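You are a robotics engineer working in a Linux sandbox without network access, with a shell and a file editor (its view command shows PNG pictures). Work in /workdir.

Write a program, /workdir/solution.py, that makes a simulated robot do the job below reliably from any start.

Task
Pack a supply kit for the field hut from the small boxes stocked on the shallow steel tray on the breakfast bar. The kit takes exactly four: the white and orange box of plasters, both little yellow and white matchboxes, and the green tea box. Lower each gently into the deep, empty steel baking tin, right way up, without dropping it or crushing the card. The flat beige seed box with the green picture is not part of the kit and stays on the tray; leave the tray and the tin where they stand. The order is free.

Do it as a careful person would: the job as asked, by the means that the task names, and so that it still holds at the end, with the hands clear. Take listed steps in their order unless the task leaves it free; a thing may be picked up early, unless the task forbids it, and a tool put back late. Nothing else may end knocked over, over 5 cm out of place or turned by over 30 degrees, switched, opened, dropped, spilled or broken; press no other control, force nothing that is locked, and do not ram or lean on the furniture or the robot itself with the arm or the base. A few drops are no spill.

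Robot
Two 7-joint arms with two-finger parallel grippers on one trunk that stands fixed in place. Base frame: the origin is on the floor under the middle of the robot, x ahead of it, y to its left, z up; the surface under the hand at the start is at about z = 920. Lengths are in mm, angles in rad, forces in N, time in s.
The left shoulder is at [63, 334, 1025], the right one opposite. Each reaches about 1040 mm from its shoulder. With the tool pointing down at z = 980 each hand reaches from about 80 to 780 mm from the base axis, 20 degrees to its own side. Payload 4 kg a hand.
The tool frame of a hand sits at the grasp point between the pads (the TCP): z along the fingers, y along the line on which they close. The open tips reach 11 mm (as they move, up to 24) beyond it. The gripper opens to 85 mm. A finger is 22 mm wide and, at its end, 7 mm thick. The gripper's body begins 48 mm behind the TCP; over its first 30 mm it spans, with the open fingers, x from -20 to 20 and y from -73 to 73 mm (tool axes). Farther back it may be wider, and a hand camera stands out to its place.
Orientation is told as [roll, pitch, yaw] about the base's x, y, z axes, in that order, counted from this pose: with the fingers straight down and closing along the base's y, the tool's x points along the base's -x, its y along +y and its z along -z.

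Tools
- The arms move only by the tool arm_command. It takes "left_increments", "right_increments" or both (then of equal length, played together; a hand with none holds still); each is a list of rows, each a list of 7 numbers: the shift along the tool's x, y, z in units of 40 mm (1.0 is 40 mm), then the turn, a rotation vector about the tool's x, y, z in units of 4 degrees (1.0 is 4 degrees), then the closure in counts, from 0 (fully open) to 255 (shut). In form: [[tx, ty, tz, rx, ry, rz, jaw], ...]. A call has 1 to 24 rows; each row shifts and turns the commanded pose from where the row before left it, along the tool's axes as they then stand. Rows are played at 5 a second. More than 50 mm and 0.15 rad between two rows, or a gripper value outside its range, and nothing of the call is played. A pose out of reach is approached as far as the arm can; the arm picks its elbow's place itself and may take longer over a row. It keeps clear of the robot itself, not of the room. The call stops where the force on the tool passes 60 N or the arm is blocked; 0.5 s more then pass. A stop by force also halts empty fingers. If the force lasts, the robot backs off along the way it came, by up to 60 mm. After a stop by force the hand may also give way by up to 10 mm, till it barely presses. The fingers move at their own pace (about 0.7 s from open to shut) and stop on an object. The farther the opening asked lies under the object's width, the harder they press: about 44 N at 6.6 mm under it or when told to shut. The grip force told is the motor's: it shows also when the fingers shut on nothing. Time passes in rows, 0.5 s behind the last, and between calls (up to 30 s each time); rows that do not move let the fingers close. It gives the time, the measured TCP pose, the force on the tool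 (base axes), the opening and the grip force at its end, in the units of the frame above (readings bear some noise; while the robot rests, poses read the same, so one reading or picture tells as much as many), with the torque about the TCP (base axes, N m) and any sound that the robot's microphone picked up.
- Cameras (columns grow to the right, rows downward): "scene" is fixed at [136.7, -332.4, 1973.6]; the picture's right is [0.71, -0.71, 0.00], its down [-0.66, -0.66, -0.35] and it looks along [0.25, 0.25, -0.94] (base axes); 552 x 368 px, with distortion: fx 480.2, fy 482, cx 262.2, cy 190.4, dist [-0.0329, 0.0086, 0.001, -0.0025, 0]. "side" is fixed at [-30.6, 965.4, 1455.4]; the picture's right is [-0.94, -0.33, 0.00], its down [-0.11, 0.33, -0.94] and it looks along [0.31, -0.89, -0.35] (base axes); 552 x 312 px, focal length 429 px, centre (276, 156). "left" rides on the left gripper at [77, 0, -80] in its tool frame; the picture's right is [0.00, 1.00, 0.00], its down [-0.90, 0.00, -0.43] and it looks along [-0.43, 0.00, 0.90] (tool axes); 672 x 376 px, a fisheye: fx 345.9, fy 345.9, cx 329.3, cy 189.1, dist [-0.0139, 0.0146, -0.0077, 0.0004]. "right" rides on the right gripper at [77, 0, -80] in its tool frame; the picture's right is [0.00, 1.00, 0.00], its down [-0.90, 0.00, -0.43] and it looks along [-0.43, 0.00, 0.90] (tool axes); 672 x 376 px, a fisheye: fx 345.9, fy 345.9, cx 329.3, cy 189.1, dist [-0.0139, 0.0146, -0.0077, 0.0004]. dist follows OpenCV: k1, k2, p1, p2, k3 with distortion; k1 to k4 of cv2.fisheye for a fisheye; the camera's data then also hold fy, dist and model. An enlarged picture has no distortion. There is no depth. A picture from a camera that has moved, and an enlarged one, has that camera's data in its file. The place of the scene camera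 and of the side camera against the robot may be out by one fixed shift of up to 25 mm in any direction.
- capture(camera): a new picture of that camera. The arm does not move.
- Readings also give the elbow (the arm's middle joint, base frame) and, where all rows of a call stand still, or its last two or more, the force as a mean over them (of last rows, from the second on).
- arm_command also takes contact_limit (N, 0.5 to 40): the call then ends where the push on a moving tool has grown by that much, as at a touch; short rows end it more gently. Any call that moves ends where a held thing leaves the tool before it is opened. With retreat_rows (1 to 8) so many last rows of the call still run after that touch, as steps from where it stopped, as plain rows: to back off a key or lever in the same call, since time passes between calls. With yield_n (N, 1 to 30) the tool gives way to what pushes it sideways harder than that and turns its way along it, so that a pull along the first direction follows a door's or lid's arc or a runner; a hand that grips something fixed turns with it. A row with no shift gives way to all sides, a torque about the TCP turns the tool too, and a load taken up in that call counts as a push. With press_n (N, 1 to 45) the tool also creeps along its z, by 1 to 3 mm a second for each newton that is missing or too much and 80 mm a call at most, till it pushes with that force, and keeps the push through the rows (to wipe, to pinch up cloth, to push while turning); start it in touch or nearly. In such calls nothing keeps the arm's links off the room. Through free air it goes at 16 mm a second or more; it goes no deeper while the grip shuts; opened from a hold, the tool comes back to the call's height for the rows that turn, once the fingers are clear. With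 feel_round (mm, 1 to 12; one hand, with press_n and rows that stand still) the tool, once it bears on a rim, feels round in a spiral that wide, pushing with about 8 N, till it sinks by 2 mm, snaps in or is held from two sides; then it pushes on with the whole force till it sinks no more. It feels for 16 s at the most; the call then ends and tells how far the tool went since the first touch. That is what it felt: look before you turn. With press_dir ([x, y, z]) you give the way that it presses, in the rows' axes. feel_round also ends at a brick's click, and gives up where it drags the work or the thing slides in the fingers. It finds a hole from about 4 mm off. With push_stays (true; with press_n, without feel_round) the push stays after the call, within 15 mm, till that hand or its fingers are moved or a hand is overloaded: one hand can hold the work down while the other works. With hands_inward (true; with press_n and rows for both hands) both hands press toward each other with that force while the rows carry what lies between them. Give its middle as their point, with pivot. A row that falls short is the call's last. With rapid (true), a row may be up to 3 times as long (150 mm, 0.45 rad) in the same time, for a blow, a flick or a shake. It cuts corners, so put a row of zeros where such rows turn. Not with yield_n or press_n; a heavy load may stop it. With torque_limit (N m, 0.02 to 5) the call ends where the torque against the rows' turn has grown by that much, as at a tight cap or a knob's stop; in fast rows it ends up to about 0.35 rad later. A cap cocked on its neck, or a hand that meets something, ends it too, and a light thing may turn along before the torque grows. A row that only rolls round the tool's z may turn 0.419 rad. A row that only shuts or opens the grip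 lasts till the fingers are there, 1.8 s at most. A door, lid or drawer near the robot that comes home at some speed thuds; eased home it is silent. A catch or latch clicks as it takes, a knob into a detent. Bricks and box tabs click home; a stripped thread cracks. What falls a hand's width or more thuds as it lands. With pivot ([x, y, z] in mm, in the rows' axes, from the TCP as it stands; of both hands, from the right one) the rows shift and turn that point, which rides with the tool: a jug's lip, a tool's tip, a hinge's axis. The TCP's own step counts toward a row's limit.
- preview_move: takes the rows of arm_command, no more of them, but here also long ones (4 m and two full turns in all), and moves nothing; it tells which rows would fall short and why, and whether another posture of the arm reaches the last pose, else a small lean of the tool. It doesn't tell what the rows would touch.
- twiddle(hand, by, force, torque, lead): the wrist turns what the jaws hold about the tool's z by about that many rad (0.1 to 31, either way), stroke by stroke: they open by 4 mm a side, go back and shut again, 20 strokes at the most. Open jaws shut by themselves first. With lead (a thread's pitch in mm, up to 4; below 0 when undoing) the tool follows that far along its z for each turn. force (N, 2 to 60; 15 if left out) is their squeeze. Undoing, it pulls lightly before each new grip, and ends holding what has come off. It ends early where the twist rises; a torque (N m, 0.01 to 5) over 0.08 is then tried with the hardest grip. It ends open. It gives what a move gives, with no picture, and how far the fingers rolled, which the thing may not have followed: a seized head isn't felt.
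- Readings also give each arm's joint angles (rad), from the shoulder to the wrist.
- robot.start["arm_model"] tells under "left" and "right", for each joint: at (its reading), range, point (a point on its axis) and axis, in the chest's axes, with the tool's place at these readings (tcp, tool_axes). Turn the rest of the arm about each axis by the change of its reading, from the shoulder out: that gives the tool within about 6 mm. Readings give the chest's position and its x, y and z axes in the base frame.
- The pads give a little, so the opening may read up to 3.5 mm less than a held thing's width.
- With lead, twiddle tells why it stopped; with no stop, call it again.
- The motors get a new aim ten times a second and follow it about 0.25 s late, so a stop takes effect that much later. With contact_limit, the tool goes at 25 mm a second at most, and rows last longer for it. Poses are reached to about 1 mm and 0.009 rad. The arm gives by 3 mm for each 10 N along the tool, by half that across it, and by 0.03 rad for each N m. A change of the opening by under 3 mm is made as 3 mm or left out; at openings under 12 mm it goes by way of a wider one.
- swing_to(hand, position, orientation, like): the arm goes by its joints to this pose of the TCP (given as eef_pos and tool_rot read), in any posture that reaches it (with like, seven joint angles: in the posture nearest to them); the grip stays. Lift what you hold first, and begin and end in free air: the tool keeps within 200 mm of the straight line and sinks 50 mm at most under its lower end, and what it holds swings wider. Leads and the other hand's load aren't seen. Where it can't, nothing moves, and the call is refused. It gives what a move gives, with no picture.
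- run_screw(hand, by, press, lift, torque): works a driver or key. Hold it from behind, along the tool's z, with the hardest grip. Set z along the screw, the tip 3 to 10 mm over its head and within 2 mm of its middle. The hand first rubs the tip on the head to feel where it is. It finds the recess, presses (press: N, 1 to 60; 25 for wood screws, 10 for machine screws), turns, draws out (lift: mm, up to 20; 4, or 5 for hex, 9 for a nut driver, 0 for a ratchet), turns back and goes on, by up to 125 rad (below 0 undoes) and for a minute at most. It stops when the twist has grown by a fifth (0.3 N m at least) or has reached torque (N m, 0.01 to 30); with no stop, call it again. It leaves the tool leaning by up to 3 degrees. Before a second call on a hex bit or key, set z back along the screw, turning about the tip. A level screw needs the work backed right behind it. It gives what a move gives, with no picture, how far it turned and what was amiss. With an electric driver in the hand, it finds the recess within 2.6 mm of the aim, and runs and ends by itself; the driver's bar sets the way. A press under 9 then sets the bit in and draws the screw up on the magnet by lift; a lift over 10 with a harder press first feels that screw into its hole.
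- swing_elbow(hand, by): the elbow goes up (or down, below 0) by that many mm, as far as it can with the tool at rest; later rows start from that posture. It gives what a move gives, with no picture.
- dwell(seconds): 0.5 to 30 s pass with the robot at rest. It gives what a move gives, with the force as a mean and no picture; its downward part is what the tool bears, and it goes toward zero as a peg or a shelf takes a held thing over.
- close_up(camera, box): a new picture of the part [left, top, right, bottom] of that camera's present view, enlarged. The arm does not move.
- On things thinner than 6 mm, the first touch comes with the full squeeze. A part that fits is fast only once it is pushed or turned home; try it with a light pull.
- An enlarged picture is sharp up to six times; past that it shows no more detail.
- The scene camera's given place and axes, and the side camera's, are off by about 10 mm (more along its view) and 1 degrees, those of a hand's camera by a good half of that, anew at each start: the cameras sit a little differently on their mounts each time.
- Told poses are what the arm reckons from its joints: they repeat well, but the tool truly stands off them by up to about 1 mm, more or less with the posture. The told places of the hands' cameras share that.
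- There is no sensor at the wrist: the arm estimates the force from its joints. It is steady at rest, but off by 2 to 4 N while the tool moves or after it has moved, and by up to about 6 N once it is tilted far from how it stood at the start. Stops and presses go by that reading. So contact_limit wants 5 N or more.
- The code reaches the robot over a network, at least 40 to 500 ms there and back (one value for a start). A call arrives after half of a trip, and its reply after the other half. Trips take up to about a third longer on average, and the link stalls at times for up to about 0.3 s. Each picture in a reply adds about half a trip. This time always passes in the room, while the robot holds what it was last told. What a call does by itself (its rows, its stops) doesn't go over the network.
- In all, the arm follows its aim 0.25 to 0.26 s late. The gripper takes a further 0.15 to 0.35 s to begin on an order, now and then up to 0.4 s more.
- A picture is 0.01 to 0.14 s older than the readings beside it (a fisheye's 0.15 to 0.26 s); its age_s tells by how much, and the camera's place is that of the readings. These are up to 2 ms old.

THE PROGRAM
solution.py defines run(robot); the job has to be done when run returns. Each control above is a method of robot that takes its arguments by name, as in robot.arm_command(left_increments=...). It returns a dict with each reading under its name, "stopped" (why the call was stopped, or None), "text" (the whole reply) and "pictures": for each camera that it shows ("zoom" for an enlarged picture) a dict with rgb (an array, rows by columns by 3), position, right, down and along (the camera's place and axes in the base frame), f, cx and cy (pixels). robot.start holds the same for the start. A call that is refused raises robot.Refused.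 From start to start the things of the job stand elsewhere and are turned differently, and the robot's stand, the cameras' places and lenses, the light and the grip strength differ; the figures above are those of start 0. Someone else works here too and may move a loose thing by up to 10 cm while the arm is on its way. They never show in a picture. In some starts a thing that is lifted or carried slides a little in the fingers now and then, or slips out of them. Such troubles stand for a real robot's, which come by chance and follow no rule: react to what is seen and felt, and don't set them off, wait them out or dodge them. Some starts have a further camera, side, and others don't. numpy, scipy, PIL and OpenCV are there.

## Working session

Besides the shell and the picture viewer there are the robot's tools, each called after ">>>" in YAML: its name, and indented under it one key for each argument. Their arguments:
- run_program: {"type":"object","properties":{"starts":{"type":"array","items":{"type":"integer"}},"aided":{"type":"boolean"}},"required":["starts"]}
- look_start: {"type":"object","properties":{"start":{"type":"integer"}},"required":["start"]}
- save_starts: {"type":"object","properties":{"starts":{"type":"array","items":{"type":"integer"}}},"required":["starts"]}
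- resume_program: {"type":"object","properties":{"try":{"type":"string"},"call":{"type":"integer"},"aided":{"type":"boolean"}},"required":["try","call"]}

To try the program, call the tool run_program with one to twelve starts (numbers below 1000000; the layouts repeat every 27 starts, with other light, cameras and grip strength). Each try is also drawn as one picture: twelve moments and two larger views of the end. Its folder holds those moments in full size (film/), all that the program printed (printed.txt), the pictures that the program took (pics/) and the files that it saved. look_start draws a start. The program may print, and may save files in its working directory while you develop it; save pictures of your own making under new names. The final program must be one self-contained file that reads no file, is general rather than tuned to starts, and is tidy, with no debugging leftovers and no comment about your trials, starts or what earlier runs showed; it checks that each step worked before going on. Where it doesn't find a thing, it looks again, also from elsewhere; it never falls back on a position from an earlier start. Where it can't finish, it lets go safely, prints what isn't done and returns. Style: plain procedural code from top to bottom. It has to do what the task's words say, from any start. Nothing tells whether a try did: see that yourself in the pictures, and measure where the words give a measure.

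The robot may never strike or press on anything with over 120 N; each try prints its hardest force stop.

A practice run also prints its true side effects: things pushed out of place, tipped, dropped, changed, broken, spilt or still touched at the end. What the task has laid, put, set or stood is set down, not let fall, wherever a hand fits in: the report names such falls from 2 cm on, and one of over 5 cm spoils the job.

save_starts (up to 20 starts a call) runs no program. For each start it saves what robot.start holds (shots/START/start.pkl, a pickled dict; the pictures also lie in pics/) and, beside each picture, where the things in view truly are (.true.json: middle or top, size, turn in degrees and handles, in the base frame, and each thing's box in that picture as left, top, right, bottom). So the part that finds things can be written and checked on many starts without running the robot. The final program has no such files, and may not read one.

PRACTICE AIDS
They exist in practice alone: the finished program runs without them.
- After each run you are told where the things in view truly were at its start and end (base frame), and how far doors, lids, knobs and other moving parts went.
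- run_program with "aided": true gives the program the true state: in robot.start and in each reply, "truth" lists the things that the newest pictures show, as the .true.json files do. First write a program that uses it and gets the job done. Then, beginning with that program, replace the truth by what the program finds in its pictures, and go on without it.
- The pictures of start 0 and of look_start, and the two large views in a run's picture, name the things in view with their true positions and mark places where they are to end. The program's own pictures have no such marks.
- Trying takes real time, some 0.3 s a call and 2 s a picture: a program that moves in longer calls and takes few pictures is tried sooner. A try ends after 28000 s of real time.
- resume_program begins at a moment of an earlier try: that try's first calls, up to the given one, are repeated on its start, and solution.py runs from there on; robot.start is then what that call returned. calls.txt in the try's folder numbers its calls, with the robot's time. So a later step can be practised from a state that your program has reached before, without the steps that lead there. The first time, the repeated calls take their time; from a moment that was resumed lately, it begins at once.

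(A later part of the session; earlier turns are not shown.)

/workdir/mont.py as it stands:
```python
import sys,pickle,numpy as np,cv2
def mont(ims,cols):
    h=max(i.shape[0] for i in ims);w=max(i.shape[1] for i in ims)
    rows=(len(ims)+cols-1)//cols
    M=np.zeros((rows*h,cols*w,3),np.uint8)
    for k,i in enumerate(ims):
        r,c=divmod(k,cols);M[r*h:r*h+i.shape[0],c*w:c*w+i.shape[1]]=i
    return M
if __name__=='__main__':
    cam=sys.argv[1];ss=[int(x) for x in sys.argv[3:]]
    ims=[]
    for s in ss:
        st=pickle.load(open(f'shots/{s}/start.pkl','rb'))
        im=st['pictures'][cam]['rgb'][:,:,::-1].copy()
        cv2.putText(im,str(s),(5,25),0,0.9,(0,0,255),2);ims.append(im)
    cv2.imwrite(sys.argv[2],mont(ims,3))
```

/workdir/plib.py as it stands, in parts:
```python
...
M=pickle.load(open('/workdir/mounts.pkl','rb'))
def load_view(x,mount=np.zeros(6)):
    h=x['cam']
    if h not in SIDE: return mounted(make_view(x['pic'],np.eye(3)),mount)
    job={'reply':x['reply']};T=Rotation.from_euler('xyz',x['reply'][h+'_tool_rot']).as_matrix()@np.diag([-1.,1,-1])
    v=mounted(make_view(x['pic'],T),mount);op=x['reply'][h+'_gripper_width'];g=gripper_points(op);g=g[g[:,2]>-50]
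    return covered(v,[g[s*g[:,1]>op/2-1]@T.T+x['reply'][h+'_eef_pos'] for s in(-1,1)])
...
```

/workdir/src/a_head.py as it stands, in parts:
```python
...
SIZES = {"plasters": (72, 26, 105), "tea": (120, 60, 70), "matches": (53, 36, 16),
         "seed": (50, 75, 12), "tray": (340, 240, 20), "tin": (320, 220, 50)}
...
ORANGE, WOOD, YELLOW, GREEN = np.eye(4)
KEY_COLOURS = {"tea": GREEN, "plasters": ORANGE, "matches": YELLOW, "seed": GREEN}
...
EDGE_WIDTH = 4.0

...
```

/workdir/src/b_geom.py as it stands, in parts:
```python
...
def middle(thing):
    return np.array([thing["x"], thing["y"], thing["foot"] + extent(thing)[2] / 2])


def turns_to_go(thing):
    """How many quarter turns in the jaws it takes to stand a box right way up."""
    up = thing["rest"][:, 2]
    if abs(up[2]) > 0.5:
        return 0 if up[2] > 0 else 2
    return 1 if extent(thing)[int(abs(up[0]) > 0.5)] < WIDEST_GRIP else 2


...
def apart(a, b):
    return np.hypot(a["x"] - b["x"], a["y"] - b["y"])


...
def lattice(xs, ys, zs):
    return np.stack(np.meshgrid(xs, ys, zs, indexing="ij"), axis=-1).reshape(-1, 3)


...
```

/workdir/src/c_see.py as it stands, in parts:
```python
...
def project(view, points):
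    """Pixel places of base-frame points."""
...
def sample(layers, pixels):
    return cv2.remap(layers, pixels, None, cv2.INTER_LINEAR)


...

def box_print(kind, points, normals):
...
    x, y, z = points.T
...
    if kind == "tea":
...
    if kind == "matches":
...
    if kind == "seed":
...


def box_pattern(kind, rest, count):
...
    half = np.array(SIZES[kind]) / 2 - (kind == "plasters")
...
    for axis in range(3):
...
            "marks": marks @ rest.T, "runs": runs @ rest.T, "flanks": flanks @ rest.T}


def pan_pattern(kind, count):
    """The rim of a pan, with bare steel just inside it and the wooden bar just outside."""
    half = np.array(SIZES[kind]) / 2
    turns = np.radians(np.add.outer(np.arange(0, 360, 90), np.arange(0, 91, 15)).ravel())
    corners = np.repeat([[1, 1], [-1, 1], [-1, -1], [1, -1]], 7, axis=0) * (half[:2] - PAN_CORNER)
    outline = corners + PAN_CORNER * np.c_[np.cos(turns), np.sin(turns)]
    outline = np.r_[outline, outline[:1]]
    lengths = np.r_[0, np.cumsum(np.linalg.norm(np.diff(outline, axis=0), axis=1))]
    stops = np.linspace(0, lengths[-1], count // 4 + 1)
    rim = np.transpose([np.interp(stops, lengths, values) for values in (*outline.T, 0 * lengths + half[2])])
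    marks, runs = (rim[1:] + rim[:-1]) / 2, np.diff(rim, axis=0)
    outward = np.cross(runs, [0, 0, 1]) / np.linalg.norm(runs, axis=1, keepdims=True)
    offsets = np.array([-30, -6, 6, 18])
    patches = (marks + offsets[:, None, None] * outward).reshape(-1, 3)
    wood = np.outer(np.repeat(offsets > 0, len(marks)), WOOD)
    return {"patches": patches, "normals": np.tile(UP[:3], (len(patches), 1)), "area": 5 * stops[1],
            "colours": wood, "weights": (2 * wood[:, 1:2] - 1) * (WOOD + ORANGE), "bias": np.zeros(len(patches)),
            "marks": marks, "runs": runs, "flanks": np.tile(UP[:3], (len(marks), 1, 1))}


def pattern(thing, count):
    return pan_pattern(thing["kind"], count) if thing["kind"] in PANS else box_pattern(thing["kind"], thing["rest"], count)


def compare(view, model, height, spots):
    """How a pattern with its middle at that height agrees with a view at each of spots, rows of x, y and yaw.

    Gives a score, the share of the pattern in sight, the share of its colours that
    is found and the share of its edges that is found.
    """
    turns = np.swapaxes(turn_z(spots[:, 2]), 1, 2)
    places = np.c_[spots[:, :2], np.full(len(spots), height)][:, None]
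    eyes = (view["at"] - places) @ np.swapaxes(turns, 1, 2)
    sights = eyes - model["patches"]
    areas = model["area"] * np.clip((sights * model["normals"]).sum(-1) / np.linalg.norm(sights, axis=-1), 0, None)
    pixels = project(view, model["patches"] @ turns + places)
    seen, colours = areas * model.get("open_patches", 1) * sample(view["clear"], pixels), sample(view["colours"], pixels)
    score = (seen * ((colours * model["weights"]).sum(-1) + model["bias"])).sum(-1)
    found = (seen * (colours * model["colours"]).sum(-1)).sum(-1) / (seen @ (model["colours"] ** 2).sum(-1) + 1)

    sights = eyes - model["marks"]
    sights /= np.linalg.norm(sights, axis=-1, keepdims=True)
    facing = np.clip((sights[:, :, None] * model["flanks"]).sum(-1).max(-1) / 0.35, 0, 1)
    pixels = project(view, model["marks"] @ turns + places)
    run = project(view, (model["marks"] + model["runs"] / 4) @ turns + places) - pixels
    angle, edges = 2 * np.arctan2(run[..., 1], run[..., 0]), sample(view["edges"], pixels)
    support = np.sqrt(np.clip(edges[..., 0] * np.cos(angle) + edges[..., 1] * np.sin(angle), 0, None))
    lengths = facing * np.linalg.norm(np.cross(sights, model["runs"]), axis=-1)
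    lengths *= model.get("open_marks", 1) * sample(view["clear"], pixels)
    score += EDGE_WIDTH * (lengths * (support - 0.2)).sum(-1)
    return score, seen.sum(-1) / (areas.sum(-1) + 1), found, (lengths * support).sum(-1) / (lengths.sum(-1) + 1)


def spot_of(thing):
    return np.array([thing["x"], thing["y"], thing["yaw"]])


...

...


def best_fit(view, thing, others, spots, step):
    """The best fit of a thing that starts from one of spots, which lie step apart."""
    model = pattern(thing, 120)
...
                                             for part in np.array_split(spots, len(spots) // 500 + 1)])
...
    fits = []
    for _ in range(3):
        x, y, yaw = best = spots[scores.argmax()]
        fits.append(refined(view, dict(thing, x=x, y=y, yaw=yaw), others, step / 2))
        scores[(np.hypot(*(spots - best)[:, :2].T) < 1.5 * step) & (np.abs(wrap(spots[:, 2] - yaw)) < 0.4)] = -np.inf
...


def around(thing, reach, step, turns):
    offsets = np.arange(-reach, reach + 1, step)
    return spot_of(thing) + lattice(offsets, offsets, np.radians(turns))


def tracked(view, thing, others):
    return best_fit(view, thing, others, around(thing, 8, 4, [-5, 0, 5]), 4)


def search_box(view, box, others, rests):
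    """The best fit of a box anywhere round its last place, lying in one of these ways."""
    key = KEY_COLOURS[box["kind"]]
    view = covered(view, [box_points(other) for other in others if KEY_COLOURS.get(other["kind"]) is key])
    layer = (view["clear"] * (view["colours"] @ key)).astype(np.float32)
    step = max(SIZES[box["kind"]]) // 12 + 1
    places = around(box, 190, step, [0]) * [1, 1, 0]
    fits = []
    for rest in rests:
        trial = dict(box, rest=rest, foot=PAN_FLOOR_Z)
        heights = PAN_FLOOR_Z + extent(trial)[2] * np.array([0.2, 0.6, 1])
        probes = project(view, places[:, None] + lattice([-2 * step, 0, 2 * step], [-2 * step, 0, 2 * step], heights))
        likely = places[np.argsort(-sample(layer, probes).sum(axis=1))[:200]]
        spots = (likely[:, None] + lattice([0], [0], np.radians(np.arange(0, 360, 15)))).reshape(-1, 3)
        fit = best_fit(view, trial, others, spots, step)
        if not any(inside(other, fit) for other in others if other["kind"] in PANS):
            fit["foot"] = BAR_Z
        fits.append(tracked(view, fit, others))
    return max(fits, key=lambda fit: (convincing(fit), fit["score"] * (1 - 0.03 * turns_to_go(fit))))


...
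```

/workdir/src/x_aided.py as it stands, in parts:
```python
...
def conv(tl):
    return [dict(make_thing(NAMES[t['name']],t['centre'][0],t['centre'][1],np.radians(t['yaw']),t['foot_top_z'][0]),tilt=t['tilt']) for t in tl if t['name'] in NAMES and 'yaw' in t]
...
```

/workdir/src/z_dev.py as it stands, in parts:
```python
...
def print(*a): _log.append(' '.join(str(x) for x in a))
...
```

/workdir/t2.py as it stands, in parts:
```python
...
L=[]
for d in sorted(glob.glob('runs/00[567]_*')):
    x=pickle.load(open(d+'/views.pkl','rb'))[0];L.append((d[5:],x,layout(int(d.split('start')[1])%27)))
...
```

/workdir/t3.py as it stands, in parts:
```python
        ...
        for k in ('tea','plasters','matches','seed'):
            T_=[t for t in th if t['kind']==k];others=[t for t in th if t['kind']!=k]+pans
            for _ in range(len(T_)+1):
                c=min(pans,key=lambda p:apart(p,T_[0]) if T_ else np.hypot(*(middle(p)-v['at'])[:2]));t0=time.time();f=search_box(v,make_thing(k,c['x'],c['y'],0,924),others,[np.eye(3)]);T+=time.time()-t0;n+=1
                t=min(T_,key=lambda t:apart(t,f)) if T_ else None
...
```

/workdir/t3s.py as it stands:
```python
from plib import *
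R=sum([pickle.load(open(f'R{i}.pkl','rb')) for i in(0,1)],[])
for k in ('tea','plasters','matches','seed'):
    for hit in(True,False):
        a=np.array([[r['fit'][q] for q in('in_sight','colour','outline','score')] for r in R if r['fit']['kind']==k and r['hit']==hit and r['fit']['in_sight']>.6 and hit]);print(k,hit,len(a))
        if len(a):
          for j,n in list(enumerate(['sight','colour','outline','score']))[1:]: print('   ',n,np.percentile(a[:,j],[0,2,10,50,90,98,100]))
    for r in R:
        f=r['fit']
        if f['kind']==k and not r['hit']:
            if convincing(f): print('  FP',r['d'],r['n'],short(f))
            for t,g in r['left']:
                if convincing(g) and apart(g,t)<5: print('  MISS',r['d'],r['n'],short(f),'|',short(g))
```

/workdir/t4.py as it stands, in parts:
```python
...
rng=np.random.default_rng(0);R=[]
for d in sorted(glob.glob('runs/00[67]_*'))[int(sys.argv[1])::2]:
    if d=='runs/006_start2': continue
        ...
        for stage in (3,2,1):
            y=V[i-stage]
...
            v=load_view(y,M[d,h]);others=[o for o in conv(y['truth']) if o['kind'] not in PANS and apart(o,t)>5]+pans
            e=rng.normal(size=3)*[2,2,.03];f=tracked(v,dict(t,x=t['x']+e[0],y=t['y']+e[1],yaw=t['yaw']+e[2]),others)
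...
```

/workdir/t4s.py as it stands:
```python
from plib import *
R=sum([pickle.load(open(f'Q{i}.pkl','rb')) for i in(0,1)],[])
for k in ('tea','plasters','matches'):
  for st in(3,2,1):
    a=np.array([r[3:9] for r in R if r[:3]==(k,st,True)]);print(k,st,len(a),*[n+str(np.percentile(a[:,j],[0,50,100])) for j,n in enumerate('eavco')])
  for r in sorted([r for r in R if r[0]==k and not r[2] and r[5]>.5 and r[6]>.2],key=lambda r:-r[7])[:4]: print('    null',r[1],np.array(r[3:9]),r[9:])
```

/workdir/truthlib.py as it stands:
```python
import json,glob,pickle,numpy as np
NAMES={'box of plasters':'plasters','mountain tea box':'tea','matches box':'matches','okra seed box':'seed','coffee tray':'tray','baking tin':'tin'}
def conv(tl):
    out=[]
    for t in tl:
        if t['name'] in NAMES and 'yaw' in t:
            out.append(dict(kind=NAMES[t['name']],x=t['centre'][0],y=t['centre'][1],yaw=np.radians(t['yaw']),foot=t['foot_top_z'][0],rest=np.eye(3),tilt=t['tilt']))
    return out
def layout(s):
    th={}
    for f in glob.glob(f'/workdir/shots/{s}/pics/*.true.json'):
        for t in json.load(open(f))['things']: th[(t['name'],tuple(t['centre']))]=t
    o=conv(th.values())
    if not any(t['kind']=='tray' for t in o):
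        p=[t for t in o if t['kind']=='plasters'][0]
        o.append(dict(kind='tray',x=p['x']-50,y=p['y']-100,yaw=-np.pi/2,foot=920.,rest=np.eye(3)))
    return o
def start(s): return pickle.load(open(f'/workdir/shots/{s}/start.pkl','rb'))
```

```bash
cd /workdir && python3 - <<'E'
s=open('src/c_see.py').read()
a=s.index('def box_print(');b=s.index('def pan_pattern(')
s=s[:a]+'''def box_print(kind, points, normals):
    """How much of its key colour a box shows at these points of its own frame."""
    x, y, z = points.T
    top, front = normals[:, 2] > 0, normals[:, 1] < 0
    if kind == "tea":
        label, brand = front & (np.hypot(x / 53, z / 22) < 1), front & (np.abs(x) < 19) & (z > 22)
        return 1.0 - label - 0.3 * brand
    if kind == "matches":
        return 1.0 - (top & (y > 0.1 * x - 4.5))
    if kind == "seed":
        return 0.85 * (top & (np.hypot((x + 4) / 19, (y + 9) / 17) < 1))
    band = (z < -3) & ~((np.abs(x * normals[:, 1] + 8) < 18) & (z > -34))
    name = (np.abs(z - 19) < 6) & (np.abs(x) < 29)
    return (normals[:, 1] != 0) * (band + 0.3 * name) + 0.3 * (top & (np.abs(x) < 19) & (np.abs(y - 1) < 8))


def box_pattern(kind, rest, count):
    """About count patches of a box's faces, and marks along its edges, as it lies round its middle."""
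    half = np.array(SIZES[kind]) / 2 - (kind == "plasters")
    area = 8 * (half @ np.roll(half, 1)) / count
    patches, normals, marks, runs, flanks = [], [], [], [], []
    for axis in range(3):
        order = np.arange(round(4 * half.prod() / half[axis] / area)) + 0.5
        scatter = np.c_[order / len(order), order * 0.618034 % 1] * 2 - 1
        for side in (-1, 1):
            patches.append(np.insert(scatter, axis, side, axis=1) * half)
            normals.append(np.tile(side * np.eye(3)[axis], (len(order), 1)))
        stops = np.linspace(-1, 1, 2 * max(2, round(2 * half[axis] / np.sqrt(area))) + 1)[1::2]
        edge = lattice(*[stops if k == axis else [-1, 1] for k in range(3)])
        marks.append(edge * half)
        runs.append(np.tile(np.eye(3)[axis] * 2 * half[axis] / len(stops), (len(edge), 1)))
        flanks.append(edge[:, None] * np.delete(np.eye(3), axis, axis=0))
    patches, normals, marks, runs, flanks = map(np.concatenate, (patches, normals, marks, runs, flanks))
    shares = box_print(kind, patches, normals)
    foreign = 1 - (WOOD + YELLOW) * (kind == "seed")
    return {"patches": patches @ rest.T, "normals": normals @ rest.T, "area": area,
            "colours": np.outer(shares, KEY_COLOURS[kind]), "bias": -shares,
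            "weights": np.outer(2 * (shares > 0), KEY_COLOURS[kind]) - foreign / 2,
            "marks": marks @ rest.T, "runs": runs @ rest.T, "flanks": flanks @ rest.T}


'''+s[b:]
s=s.replace('''"areas": np.full(len(patches), 5 * stops[1]),''','''"area": 5 * stops[1],''').replace('model["areas"]','model["area"]')
s=s.replace("""    scores, in_sight = np.hstack([compare(view, model, middle(thing)[2], part)[:2]
                                  for part in np.array_split(spots, len(spots) // 500 + 1)])
    scores[in_sight < 0.3] = -np.inf
""","""    scores, in_sight, colour, _ = np.hstack([compare(view, model, middle(thing)[2], part)
                                             for part in np.array_split(spots, len(spots) // 500 + 1)])
    scores -= 1e5 * (in_sight < 0.35) + 1e4 * (colour < 0.25)
""")
s=s.replace("""    return max(fits, key=lambda fit: fit["score"])
""","""    return max(fits, key=lambda fit: (convincing(fit), fit["score"]))
""")
s=s.replace('''def best_fit(''','''def convincing(fit):
    least_sight, least_colour, least_outline = EVIDENCE[fit["kind"]]
    return fit["in_sight"] > least_sight and fit["colour"] > least_colour and fit["outline"] > least_outline


def best_fit(''')
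s=s.replace('''key=lambda fit: fit["score"] * (1 - 0.03 * turns_to_go(fit)))''','''key=lambda fit: (convincing(fit), fit["score"] * (1 - 0.03 * turns_to_go(fit))))''')
open('src/c_see.py','w').write(s)
s=open('src/a_head.py').read()
s=s.replace("EDGE_WIDTH =",'''EVIDENCE = {"tea": (0.6, 0.75, 0.45), "plasters": (0.6, 0.3, 0.47), "matches": (0.6, 0.7, 0.48),
            "seed": (0.6, 0.6, 0.5), "tray": (0.35, 0.35, 0.42), "tin": (0.35, 0.35, 0.42)}
EDGE_WIDTH =''')
open('src/a_head.py','w').write(s)
s=open('t3s.py').read()
s=s.replace("if f['in_sight']>.6 and f['colour']>.4 and f['outline']>.42:","if convincing(f):").replace("if g['in_sight']>.6 and g['score']>f['score']-50:","if convincing(g) and apart(g,t)<5:")
s=s.replace("r['hit']==hit and r['fit']['in_sight']>.6","r['hit']==hit and r['fit']['in_sight']>.6 and hit")
open('t3s.py','w').write(s)
s=open('t4.py').read()
s=s.replace("runs/00[567]_*","runs/00[67]_*").replace("y=V[i-stage];","y=V[i-stage]\n            if y['cam']!=h or min([apart(o,t) for o in conv(y['truth']) if o['kind']==t['kind']]+[99])>1.5: continue\n            ")
open('t4.py','w').write(s)
s=open('t4s.py').read().replace("[:7]","[:4]");open('t4s.py','w').write(s)
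E
export OMP_NUM_THREADS=1; (python3 t3.py 0 & python3 t3.py 1; wait); python3 t3s.py; (python3 t4.py 0 & python3 t4.py 1; wait); python3 t4s.py
```

```text
0.31666616940710596
0.3118862609996974
tea True 50
    colour [0.76 0.77 0.81 0.9  0.97 0.98 0.99]
    outline [0.34 0.45 0.49 0.68 0.81 0.85 0.87]
    score [1468.24 1532.71 2085.29 2755.8  3780.7  4071.63 4194.31]
tea False 0
  MISS runs/007_start27 49 tea 434.7,-34.4,-9.5 s1515 v0.53 c0.90 o0.17 | tea 436.0,-0.5,-90.0 s1595 v0.75 c0.89 o0.56
  FP runs/007_start27 80 tea 448.4,-351.6,161.1 s5246 v1.00 c0.99 o0.46
  MISS runs/007_start27 80 tea 448.4,-351.6,161.1 s5246 v1.00 c0.99 o0.46 | tea 443.8,-363.0,161.5 s5339 v0.99 c0.96 o0.79
  MISS runs/007_start41 52 tea 564.4,28.2,-89.2 s1985 v0.73 c0.95 o0.38 | tea 564.2,50.0,-89.5 s2127 v0.82 c0.90 o0.68
plasters True 29
    colour [0.59 0.61 0.74 1.23 1.75 1.84 1.84]
    outline [0.14 0.15 0.21 0.34 0.62 0.68 0.74]
    score [ 61.03  81.16 168.14 265.01 596.56 663.88 694.34]
plasters False 0
  MISS runs/007_start27 64 plas 419.8,175.6,-51.0 s185 v1.00 c1.41 o0.20 | plas 436.2,179.2,-90.0 s357 v1.00 c0.68 o0.71
  MISS runs/007_start35 67 plas 519.7,245.9,131.0 s239 v1.00 c1.63 o0.13 | plas 524.5,229.0,-86.8 s437 v1.00 c1.64 o0.49
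  MISS runs/007_start40 28 plas 465.2,253.0,-164.8 s183 v1.00 c1.44 o0.18 | plas 512.5,229.0,-90.0 s459 v1.00 c0.71 o0.66
  MISS runs/007_start40 82 plas 505.7,-268.2,-40.0 s78 v1.00 c0.96 o0.27 | plas 513.0,-255.2,164.0 s280 v1.00 c0.70 o0.61
  MISS runs/007_start44 7 plas 623.5,158.7,65.3 s285 v1.00 c1.61 o0.30 | plas 641.8,179.0,-90.8 s99 v0.80 c0.66 o0.59
  MISS runs/007_start44 27 plas 603.7,201.0,173.5 s194 v1.00 c1.66 o0.18 | plas 642.2,176.2,-89.6 s678 v1.00 c0.84 o0.67
  MISS runs/007_start44 82 plas 511.9,-213.5,-39.9 s304 v1.00 c1.68 o0.31 | plas 518.8,-202.2,-15.0 s264 v1.00 c0.67 o0.63
  MISS runs/007_start49 13 plas 675.7,244.2,70.5 s226 v1.00 c1.61 o0.18 | plas 707.0,278.8,-90.0 s295 v0.67 c0.82 o0.56
  MISS runs/007_start49 66 plas 688.8,289.8,34.4 s209 v1.00 c1.57 o0.20 | plas 708.0,279.5,-90.0 s225 v1.00 c0.69 o0.58
  MISS runs/007_start49 86 plas 586.3,-129.6,-39.4 s156 v1.00 c1.48 o0.22 | plas 595.5,-111.0,3.0 s238 v1.00 c0.65 o0.63
  MISS runs/007_start38 29 plas 724.3,183.3,34.5 s276 v1.00 c1.78 o0.21 | plas 759.5,180.5,-90.4 s555 v1.00 c0.80 o0.61
  MISS runs/007_start38 48 plas 883.8,111.5,53.2 s-392 v1.00 c2.98 o0.13 | plas 759.0,181.5,-89.6 s384 v0.86 c0.59 o0.65
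  MISS runs/007_start38 65 plas 717.5,180.0,31.3 s300 v0.91 c2.13 o0.19 | plas 759.8,180.5,-90.8 s679 v1.00 c0.85 o0.61
  MISS runs/007_start41 29 plas 518.6,252.8,-178.7 s301 v1.00 c1.71 o0.27 | plas 564.8,231.0,-90.0 s672 v1.00 c0.81 o0.67
  MISS runs/007_start41 71 plas 554.1,249.9,144.4 s280 v0.95 c1.85 o0.18 | plas 564.0,227.5,-90.8 s365 v0.89 c1.45 o0.55
  MISS runs/007_start52 13 plas 603.3,302.0,67.3 s211 v1.00 c1.69 o0.16 | plas 639.8,336.5,-88.8 s263 v0.61 c0.73 o0.59
  MISS runs/007_start52 19 plas 596.6,334.9,-153.2 s152 v0.91 c1.34 o0.22 | plas 641.0,338.5,-88.0 s360 v0.86 c0.76 o0.48
  MISS runs/007_start52 39 plas 595.5,329.5,42.2 s204 v1.00 c1.70 o0.14 | plas 643.2,336.5,-90.0 s622 v1.00 c0.75 o0.67
matches True 113
    colour [0.73 0.83 0.87 0.93 0.97 0.98 0.99]
    outline [0.55 0.59 0.63 0.73 0.8  0.83 0.85]
    score [427.68 470.49 545.86 677.99 832.46 932.52 976.61]
matches False 0
  MISS runs/005_start0 60 matc 177.8,-89.0,144.5 s20 v0.01 c0.00 o0.47 | matc 466.0,-290.0,-108.0 s705 v1.00 c0.94 o0.77
  MISS runs/007_start27 24 matc 279.9,-23.3,-80.9 s0 v0.00 c0.00 o0.00 | matc 398.0,-434.8,-108.0 s778 v1.00 c0.92 o0.77
  MISS runs/007_start31 24 matc 560.2,76.0,-76.6 s0 v0.00 c0.17 o0.14 | matc 702.5,-314.0,-100.0 s689 v1.00 c0.97 o0.78
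  MISS runs/007_start35 26 matc 428.1,37.1,177.2 s2 v0.00 c0.44 o0.32 | matc 533.2,-374.5,-87.5 s799 v1.00 c0.94 o0.74
  MISS runs/007_start49 28 matc 707.8,-2.2,58.8 s0 v0.00 c0.00 o0.16 | matc 596.2,-165.8,-177.5 s543 v1.00 c0.96 o0.63
  MISS runs/005_start1 64 matc 474.8,62.4,-168.4 s52 v0.01 c0.24 o0.56 | matc 363.5,-300.5,-89.0 s554 v1.00 c0.96 o0.70
  MISS runs/007_start30 25 matc 487.0,-33.1,104.3 s36 v0.01 c0.00 o0.46 | matc 467.5,-345.5,-60.0 s778 v1.00 c0.92 o0.73
  MISS runs/007_start34 26 matc 508.6,90.1,150.7 s0 v0.00 c0.00 o0.00 | matc 679.0,-290.0,-79.0 s587 v1.00 c0.92 o0.71
seed True 58
    colour [0.27 0.32 0.59 0.89 0.96 0.99 1.01]
    outline [0.28 0.59 0.63 0.74 0.81 0.83 0.83]
    score [103.27 241.37 350.25 784.12 942.3  968.76 999.43]
seed False 0
tea 3 16 e[0.05 0.63 2.89] a[0.01 0.24 0.35] v[0.98 1.   1.  ] c[0.79 0.9  0.96] o[0.67 0.76 0.82]
tea 2 16 e[0.   0.47 3.76] a[0.   0.06 0.49] v[0.77 1.   1.  ] c[0.83 0.9  0.99] o[0.65 0.73 0.82]
tea 1 16 e[ 0.03  0.55 15.07] a[0.   0.12 0.54] v[0.66 0.73 0.82] c[0.84 0.91 0.97] o[0.36 0.68 0.8 ]
    null 3 [   9.55    0.      1.      0.91    0.63 3188.05] ('runs/006_start9', 27)
    null 2 [  11.95    0.      0.68    0.88    0.6  1888.94] ('runs/006_start12', 32)
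    null 3 [  12.78    0.      0.86    0.96    0.58 3118.01] ('runs/006_start9', 27)
    null 2 [  39.42    0.      0.71    0.95    0.57 2400.07] ('runs/007_start52', 60)
plasters 3 10 e[0.34 1.25 8.95] a[0.07 0.17 3.92] v[1. 1. 1.] c[0.56 0.73 1.13] o[0.31 0.69 0.77]
plasters 2 10 e[1.11 1.68 2.21] a[0.34 2.58 2.87] v[0.67 1.   1.  ] c[0.75 1.25 1.59] o[0.43 0.5  0.7 ]
plasters 1 10 e[ 1.51  3.22 11.26] a[0.23 1.08 3.27] v[0.68 0.85 1.  ] c[1.08 1.46 2.01] o[0.24 0.51 0.7 ]
    null 3 [  6.51   0.     1.     0.62   0.54 161.31] ('runs/007_start40', 64)
    null 3 [22.99  0.    1.    0.27  0.52 65.47] ('runs/007_start52', 75)
    null 2 [ 32.8    0.     0.95   0.39   0.43 -65.25] ('runs/007_start35', 67)
    null 2 [  5.27   0.     1.     1.17   0.42 245.49] ('runs/007_start35', 67)
matches 3 29 e[0.02 0.38 1.54] a[0.01 0.16 0.55] v[1. 1. 1.] c[0.92 0.96 1.  ] o[0.71 0.81 0.85]
matches 2 29 e[0.02 0.22 1.56] a[0.01 0.11 0.49] v[1. 1. 1.] c[0.89 0.94 0.98] o[0.66 0.78 0.84]
matches 1 29 e[0.06 0.33 1.36] a[0.02 0.17 0.86] v[1. 1. 1.] c[0.86 0.94 0.98] o[0.58 0.71 0.81]
    null 3 [  33.75    0.      1.      0.36    0.53 -221.13] ('runs/007_start30', 10)
    null 2 [ 33.82   0.     1.     0.48   0.52 -25.88] ('runs/006_start9', 47)
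    null 2 [ 33.93   0.     1.     0.48   0.51 -26.79] ('runs/006_start9', 47)
    null 2 [  5.33   0.     0.98   0.86   0.51 354.91] ('runs/007_start35', 30)
```

```bash
cd /workdir && python3 - <<'E'
s=open('src/c_see.py').read()
s=s.replace('''    foreign = 1 - (WOOD + YELLOW) * (kind == "seed")
''','')
s=s.replace('''"bias": -shares,
            "weights": np.outer(2 * (shares > 0), KEY_COLOURS[kind]) - foreign / 2,
''','''"bias": -shares,
            "telling": (1 - (WOOD + YELLOW) * (kind == "seed")) / 2,
''')
s=s.replace('''"weights": (2 * wood[:, 1:2] - 1) * (WOOD + ORANGE), "bias": np.zeros(len(patches)),''','''"bias": 0.0, "telling": WOOD,''')
s=s.replace('''    score = (seen * ((colours * model["weights"]).sum(-1) + model["bias"])).sum(-1)
    found = (seen * (colours * model["colours"]).sum(-1)).sum(-1) / (seen @ (model["colours"] ** 2).sum(-1) + 1)
''','''    matched = np.minimum(colours, 1.5 * model["colours"]).sum(-1)
    score = (seen * (2 * matched - colours @ model["telling"] + model["bias"])).sum(-1)
    found = (seen * matched).sum(-1) / (seen @ model["colours"].sum(-1) + 1)
''')
s=s.replace('''    return best_fit(view, thing, others, around(thing, 8, 4, [-5, 0, 5]), 4)
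''','''    """The best fit of a thing close to its last place."""
    step = max(SIZES[thing["kind"]]) // 20 + 1
    return best_fit(view, thing, others, around(thing, 4 * step, step, [-6, 0, 6]), step)
''')
open('src/c_see.py','w').write(s)
s=open('t3.py').read().replace("apart(p,T_[0])","min(apart(p,u) for u in T_)").replace("if t['kind']==k];others","if t['kind']==k and t['foot']<930];others");open('t3.py','w').write(s)
s=open('t3s.py').read().replace("if convincing(g) and apart(g,t)<5:","if convincing(g) and apart(g,t)<5 and k!='matches':");open('t3s.py','w').write(s)
E
export OMP_NUM_THREADS=1; (python3 t3.py 0 & python3 t3.py 1; wait); python3 t3s.py; (python3 t4.py 0 & python3 t4.py 1; wait); python3 t4s.py
```

```text
0.32085639309315456
0.32401090732945964
tea True 43
    colour [0.76 0.77 0.81 0.9  0.96 0.97 0.98]
    outline [0.34 0.36 0.5  0.69 0.82 0.86 0.87]
    score [1468.76 1522.66 1957.73 2650.56 3745.29 4090.8  4194.31]
tea False 0
  MISS runs/007_start27 49 tea 439.8,-25.8,-0.5 s1670 v0.55 c0.92 o0.14 | tea 436.0,-0.5,-90.0 s1595 v0.75 c0.89 o0.56
  FP runs/007_start27 80 tea 441.2,-351.3,162.6 s5228 v0.99 c0.99 o0.49
  FP runs/007_start27 83 tea 442.0,-360.3,162.4 s3658 v1.00 c0.97 o0.46
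  FP runs/007_start40 80 tea 592.5,-351.8,73.1 s2102 v1.00 c0.79 o0.47
  FP runs/007_start40 82 tea 590.0,-348.1,73.7 s3285 v1.00 c0.92 o0.48
  FP runs/007_start44 59 tea 601.6,-305.0,-104.7 s3450 v1.00 c0.95 o0.49
  FP runs/007_start44 82 tea 602.8,-306.0,75.2 s2610 v1.00 c0.86 o0.52
  FP runs/007_start30 85 tea 476.1,-361.6,120.1 s3901 v1.00 c0.99 o0.53
  FP runs/007_start52 73 tea 673.0,-136.5,-31.3 s3278 v1.00 c0.94 o0.47
  FP runs/007_start52 91 tea 674.0,-128.3,-31.5 s2172 v0.81 c0.89 o0.50
plasters True 33
    colour [0.48 0.5  0.59 0.75 0.88 0.95 0.96]
    outline [0.26 0.26 0.35 0.59 0.69 0.72 0.74]
    score [-44.86  -6.54  68.09 250.96 499.25 611.8  634.44]
plasters False 0
  MISS runs/005_start0 41 plas 472.2,-527.5,-76.8 s88 v0.30 c0.00 o0.42 | plas 446.0,-481.2,-108.0 s292 v0.83 c0.58 o0.61
  MISS runs/007_start27 64 plas 428.0,194.9,163.0 s-42 v1.00 c0.89 o0.12 | plas 436.2,179.2,-90.0 s330 v1.00 c0.66 o0.71
  MISS runs/007_start40 28 plas 465.8,253.0,176.2 s18 v1.00 c0.66 o0.30 | plas 512.5,229.0,-90.0 s430 v1.00 c0.66 o0.66
  MISS runs/007_start44 27 plas 615.9,137.2,-34.7 s35 v0.56 c0.00 o0.27 | plas 642.2,176.2,-89.6 s585 v1.00 c0.78 o0.67
  MISS runs/007_start44 82 plas 512.1,-213.8,-40.8 s70 v1.00 c1.05 o0.32 | plas 518.8,-202.2,-15.0 s199 v1.00 c0.69 o0.63
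  MISS runs/007_start49 13 plas 677.1,242.0,64.0 s18 v0.98 c0.91 o0.21 | plas 707.0,278.8,-90.0 s290 v0.67 c0.80 o0.56
  MISS runs/007_start49 86 plas 585.5,-130.5,-37.8 s-71 v1.00 c0.97 o0.18 | plas 595.8,-111.2,3.0 s141 v1.00 c0.66 o0.65
  MISS runs/007_start38 29 plas 712.5,154.9,3.4 s-10 v1.00 c0.58 o0.26 | plas 759.5,180.5,-90.4 s510 v1.00 c0.77 o0.61
  MISS runs/007_start38 48 plas 956.4,133.8,-139.4 s-95 v1.00 c0.00 o0.19 | plas 759.0,181.5,-89.6 s382 v0.86 c0.59 o0.65
  MISS runs/007_start41 29 plas 518.6,258.7,173.9 s16 v1.00 c0.80 o0.26 | plas 564.8,230.8,-90.4 s619 v1.00 c0.77 o0.67
  MISS runs/007_start52 19 plas 617.5,377.9,-139.9 s19 v0.29 c0.00 o0.26 | plas 640.8,337.8,-87.2 s249 v0.86 c0.76 o0.47
  MISS runs/007_start52 39 plas 596.6,311.2,-176.2 s8 v1.00 c0.57 o0.31 | plas 643.2,336.5,-90.0 s604 v1.00 c0.70 o0.67
  MISS runs/007_start52 79 plas 622.8,352.3,-124.2 s-26 v0.61 c0.50 o0.21 | plas 643.0,334.0,-88.0 s158 v0.92 c0.85 o0.53
matches True 102
    colour [0.73 0.83 0.87 0.93 0.97 0.98 0.98]
    outline [0.54 0.58 0.63 0.72 0.8  0.81 0.83]
    score [427.57 467.22 534.61 678.08 831.58 939.25 971.31]
matches False 0
seed True 58
    colour [0.27 0.32 0.59 0.89 0.96 0.99 1.01]
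    outline [0.28 0.59 0.63 0.74 0.81 0.83 0.83]
    score [104.18 241.37 350.25 784.12 942.3  968.76 999.43]
seed False 0
tea 3 16 e[0.13 0.77 2.84] a[0.02 0.19 0.5 ] v[0.98 1.   1.  ] c[0.79 0.9  0.96] o[0.67 0.76 0.83]
tea 2 16 e[0.13 0.47 3.87] a[0.02 0.09 0.68] v[0.77 1.   1.  ] c[0.83 0.9  0.99] o[0.64 0.74 0.82]
tea 1 16 e[ 0.07  0.79 16.7 ] a[0.   0.11 0.68] v[0.66 0.72 0.82] c[0.84 0.92 0.97] o[0.31 0.68 0.81]
    null 2 [  20.23    0.      0.72    0.85    0.61 1705.94] ('runs/007_start49', 50)
    null 2 [  37.93    0.      0.72    0.95    0.58 2401.29] ('runs/007_start52', 60)
    null 2 [  33.38    0.      0.76    0.92    0.52 2207.55] ('runs/007_start34', 53)
    null 3 [ 40.27   0.     0.94   0.68   0.51 417.4 ] ('runs/007_start35', 45)
plasters 3 10 e[0.27 0.94 1.58] a[0.06 0.37 4.69] v[1. 1. 1.] c[0.53 0.64 0.79] o[0.58 0.71 0.76]
plasters 2 10 e[ 0.48  1.04 15.79] a[0.   0.39 1.51] v[0.71 1.   1.  ] c[0.5  0.71 0.87] o[0.41 0.65 0.71]
plasters 1 10 e[ 1.11  3.9  26.11] a[ 0.05  0.57 10.18] v[0.64 0.86 0.95] c[0.55 0.77 0.94] o[0.29 0.52 0.69]
    null 2 [ 14.83   0.     1.     0.3    0.59 102.41] ('runs/006_start20', 11)
    null 3 [  8.79   0.     1.     0.49   0.56 137.48] ('runs/007_start52', 75)
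    null 2 [14.23  0.    1.    0.4   0.54 90.39] ('runs/007_start40', 66)
    null 2 [  9.07   0.     1.     0.61   0.51 107.17] ('runs/007_start52', 77)
matches 3 29 e[0.02 0.43 1.37] a[0.01 0.16 0.66] v[1. 1. 1.] c[0.92 0.96 1.  ] o[0.7  0.81 0.85]
matches 2 29 e[0.02 0.25 1.56] a[0.   0.15 0.72] v[1. 1. 1.] c[0.89 0.94 0.98] o[0.65 0.77 0.83]
matches 1 29 e[0.08 0.36 1.54] a[0.   0.22 0.84] v[1. 1. 1.] c[0.86 0.94 0.98] o[0.58 0.71 0.8 ]
    null 3 [  33.5     0.      1.      0.36    0.53 -227.4 ] ('runs/007_start30', 10)
    null 2 [ 33.8    0.     1.     0.48   0.52 -26.95] ('runs/006_start9', 47)
    null 2 [ 33.81   0.     1.     0.48   0.52 -26.27] ('runs/006_start9', 47)
    null 3 [  7.25   0.     1.     0.79   0.51 291.83] ('runs/007_start49', 31)
```

```bash
cd /workdir && cat > t5.py <<'E'
from plib import *
ims=[]
for d,n in [('runs/007_start27',64),('runs/007_start40',28),('runs/007_start44',27),('runs/007_start38',29),('runs/007_start41',29),('runs/007_start52',39)]:
    x=[x for x in pickle.load(open(d+'/views.pkl','rb')) if x['n']==n][0];v=load_view(x,M[d,x['cam']])
    t=[t for t in conv(x['truth']) if t['kind']=='plasters'][0]
    layer=(v['clear']*v['colours'][...,0]).astype(np.float32);step=9;places=around(t,190,step,[0])*[1,1,0]
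    w=sample(layer,project(v,places[:,None]+lattice([-18,0,18],[-18,0,18],924+105*np.array([.2,.6,1])))).sum(1)
    k=np.argmin(np.hypot(*(places-spot_of(t))[:,:2].T));print(d,n,'rank',(w>w[k]).sum(),w[k],w.max())
    sp=(places[np.argsort(-w)[:200]][:,None]+lattice([0],[0],np.radians(np.arange(0,360,15)))).reshape(-1,3)
    r=np.array(compare(v,pattern(t,120),middle(t)[2],sp));o=np.argsort(-(r[0]-1e4*(r[2]<.25)-1e5*(r[1]<.35)))[:3]
    print(np.c_[sp[o]-spot_of(t),r[:,o].T]);print('  true',np.array(compare(v,pattern(t,120),middle(t)[2],spot_of(t)+np.array([[0,0,0],[4,0,0],[0,4,0],[0,0,.1]]))).T.ravel())
    ims.append(np.vstack([v['rgb'][:,:,::-1],(v['colours'][...,[1,3,0]]*255).astype(np.uint8)]))
cv2.imwrite('v/a.png',cv2.resize(mont(ims,3),None,fx=.7,fy=.7,interpolation=cv2.INTER_AREA))
E
python3 t5.py
```

```text
runs/007_start27 64 rank 4 6.2699213 7.129028
[[ -1.    -1.     6.28 146.12   1.     0.76   0.45]
 [-10.    -1.     6.28  23.96   1.     0.67   0.37]
 [-10.     8.     6.28  18.06   0.91   0.69   0.36]]
  true [ 527.72    1.      0.86    0.81 -386.5     1.      0.2     0.3   224.09    1.      0.69    0.64   94.63    1.      0.73    0.51]
runs/007_start40 28 rank 6 6.6415405 9.773577
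[[ -1.    -1.     6.28 118.58   1.     0.75   0.34]
 [-46.    26.     4.97  70.39   1.     0.79   0.32]
 [ -1.    -1.     3.14  53.82   1.     0.72   0.34]]
  true [ 442.6     1.      0.81    0.51 -402.4     1.      0.46    0.36  184.83    1.      0.72    0.42  -64.75    1.      0.73    0.37]
runs/007_start44 27 rank 12 8.49926 13.952655
[[-28.    35.     4.71  -8.11   1.     0.57   0.22]
 [-46.    -1.     7.59 -10.8    1.     0.84   0.14]
 [-46.    17.     1.57 -28.81   1.     0.98   0.21]]
  true [483.2    1.     0.82   0.61  -2.8    1.     0.65   0.42 305.76   1.     0.8    0.43  67.35   1.     0.73   0.46]
runs/007_start38 29 rank 9 8.519516 11.252311
[[ -1.    -1.     3.14 166.84   1.     0.86   0.28]
 [-46.   -28.     1.83   2.23   1.     0.74   0.2 ]
 [-37.    -1.     2.09  -1.42   1.     1.34   0.16]]
  true [486.42   1.     0.85   0.54 -74.53   1.     0.64   0.38   8.62   1.     0.72   0.35 -88.83   1.     0.66   0.37]
runs/007_start41 29 rank 38 5.0248365 12.155864
[[-46.    17.     4.19  19.     1.     0.98   0.24]
 [-46.    26.     1.57   2.71   1.     0.83   0.24]
 [ -1.    -1.     3.14  -0.58   1.     0.83   0.15]]
  true [378.96   1.     0.81   0.44  -9.07   1.     0.59   0.43 197.95   1.     0.71   0.39  80.18   1.     0.75   0.4 ]
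runs/007_start52 39 rank 35 6.6570897 9.438623
[[ -1.    -1.     3.14 307.77   1.     0.85   0.3 ]
 [-46.   -19.     4.97  97.92   1.     1.49   0.14]
 [170.   170.     2.62  42.62   0.5    0.99   0.15]]
  true [ 485.09    1.      0.82    0.45   -3.47    1.      0.6     0.46  -51.91    1.      0.67    0.28 -107.02    1.      0.61    0.39]
```

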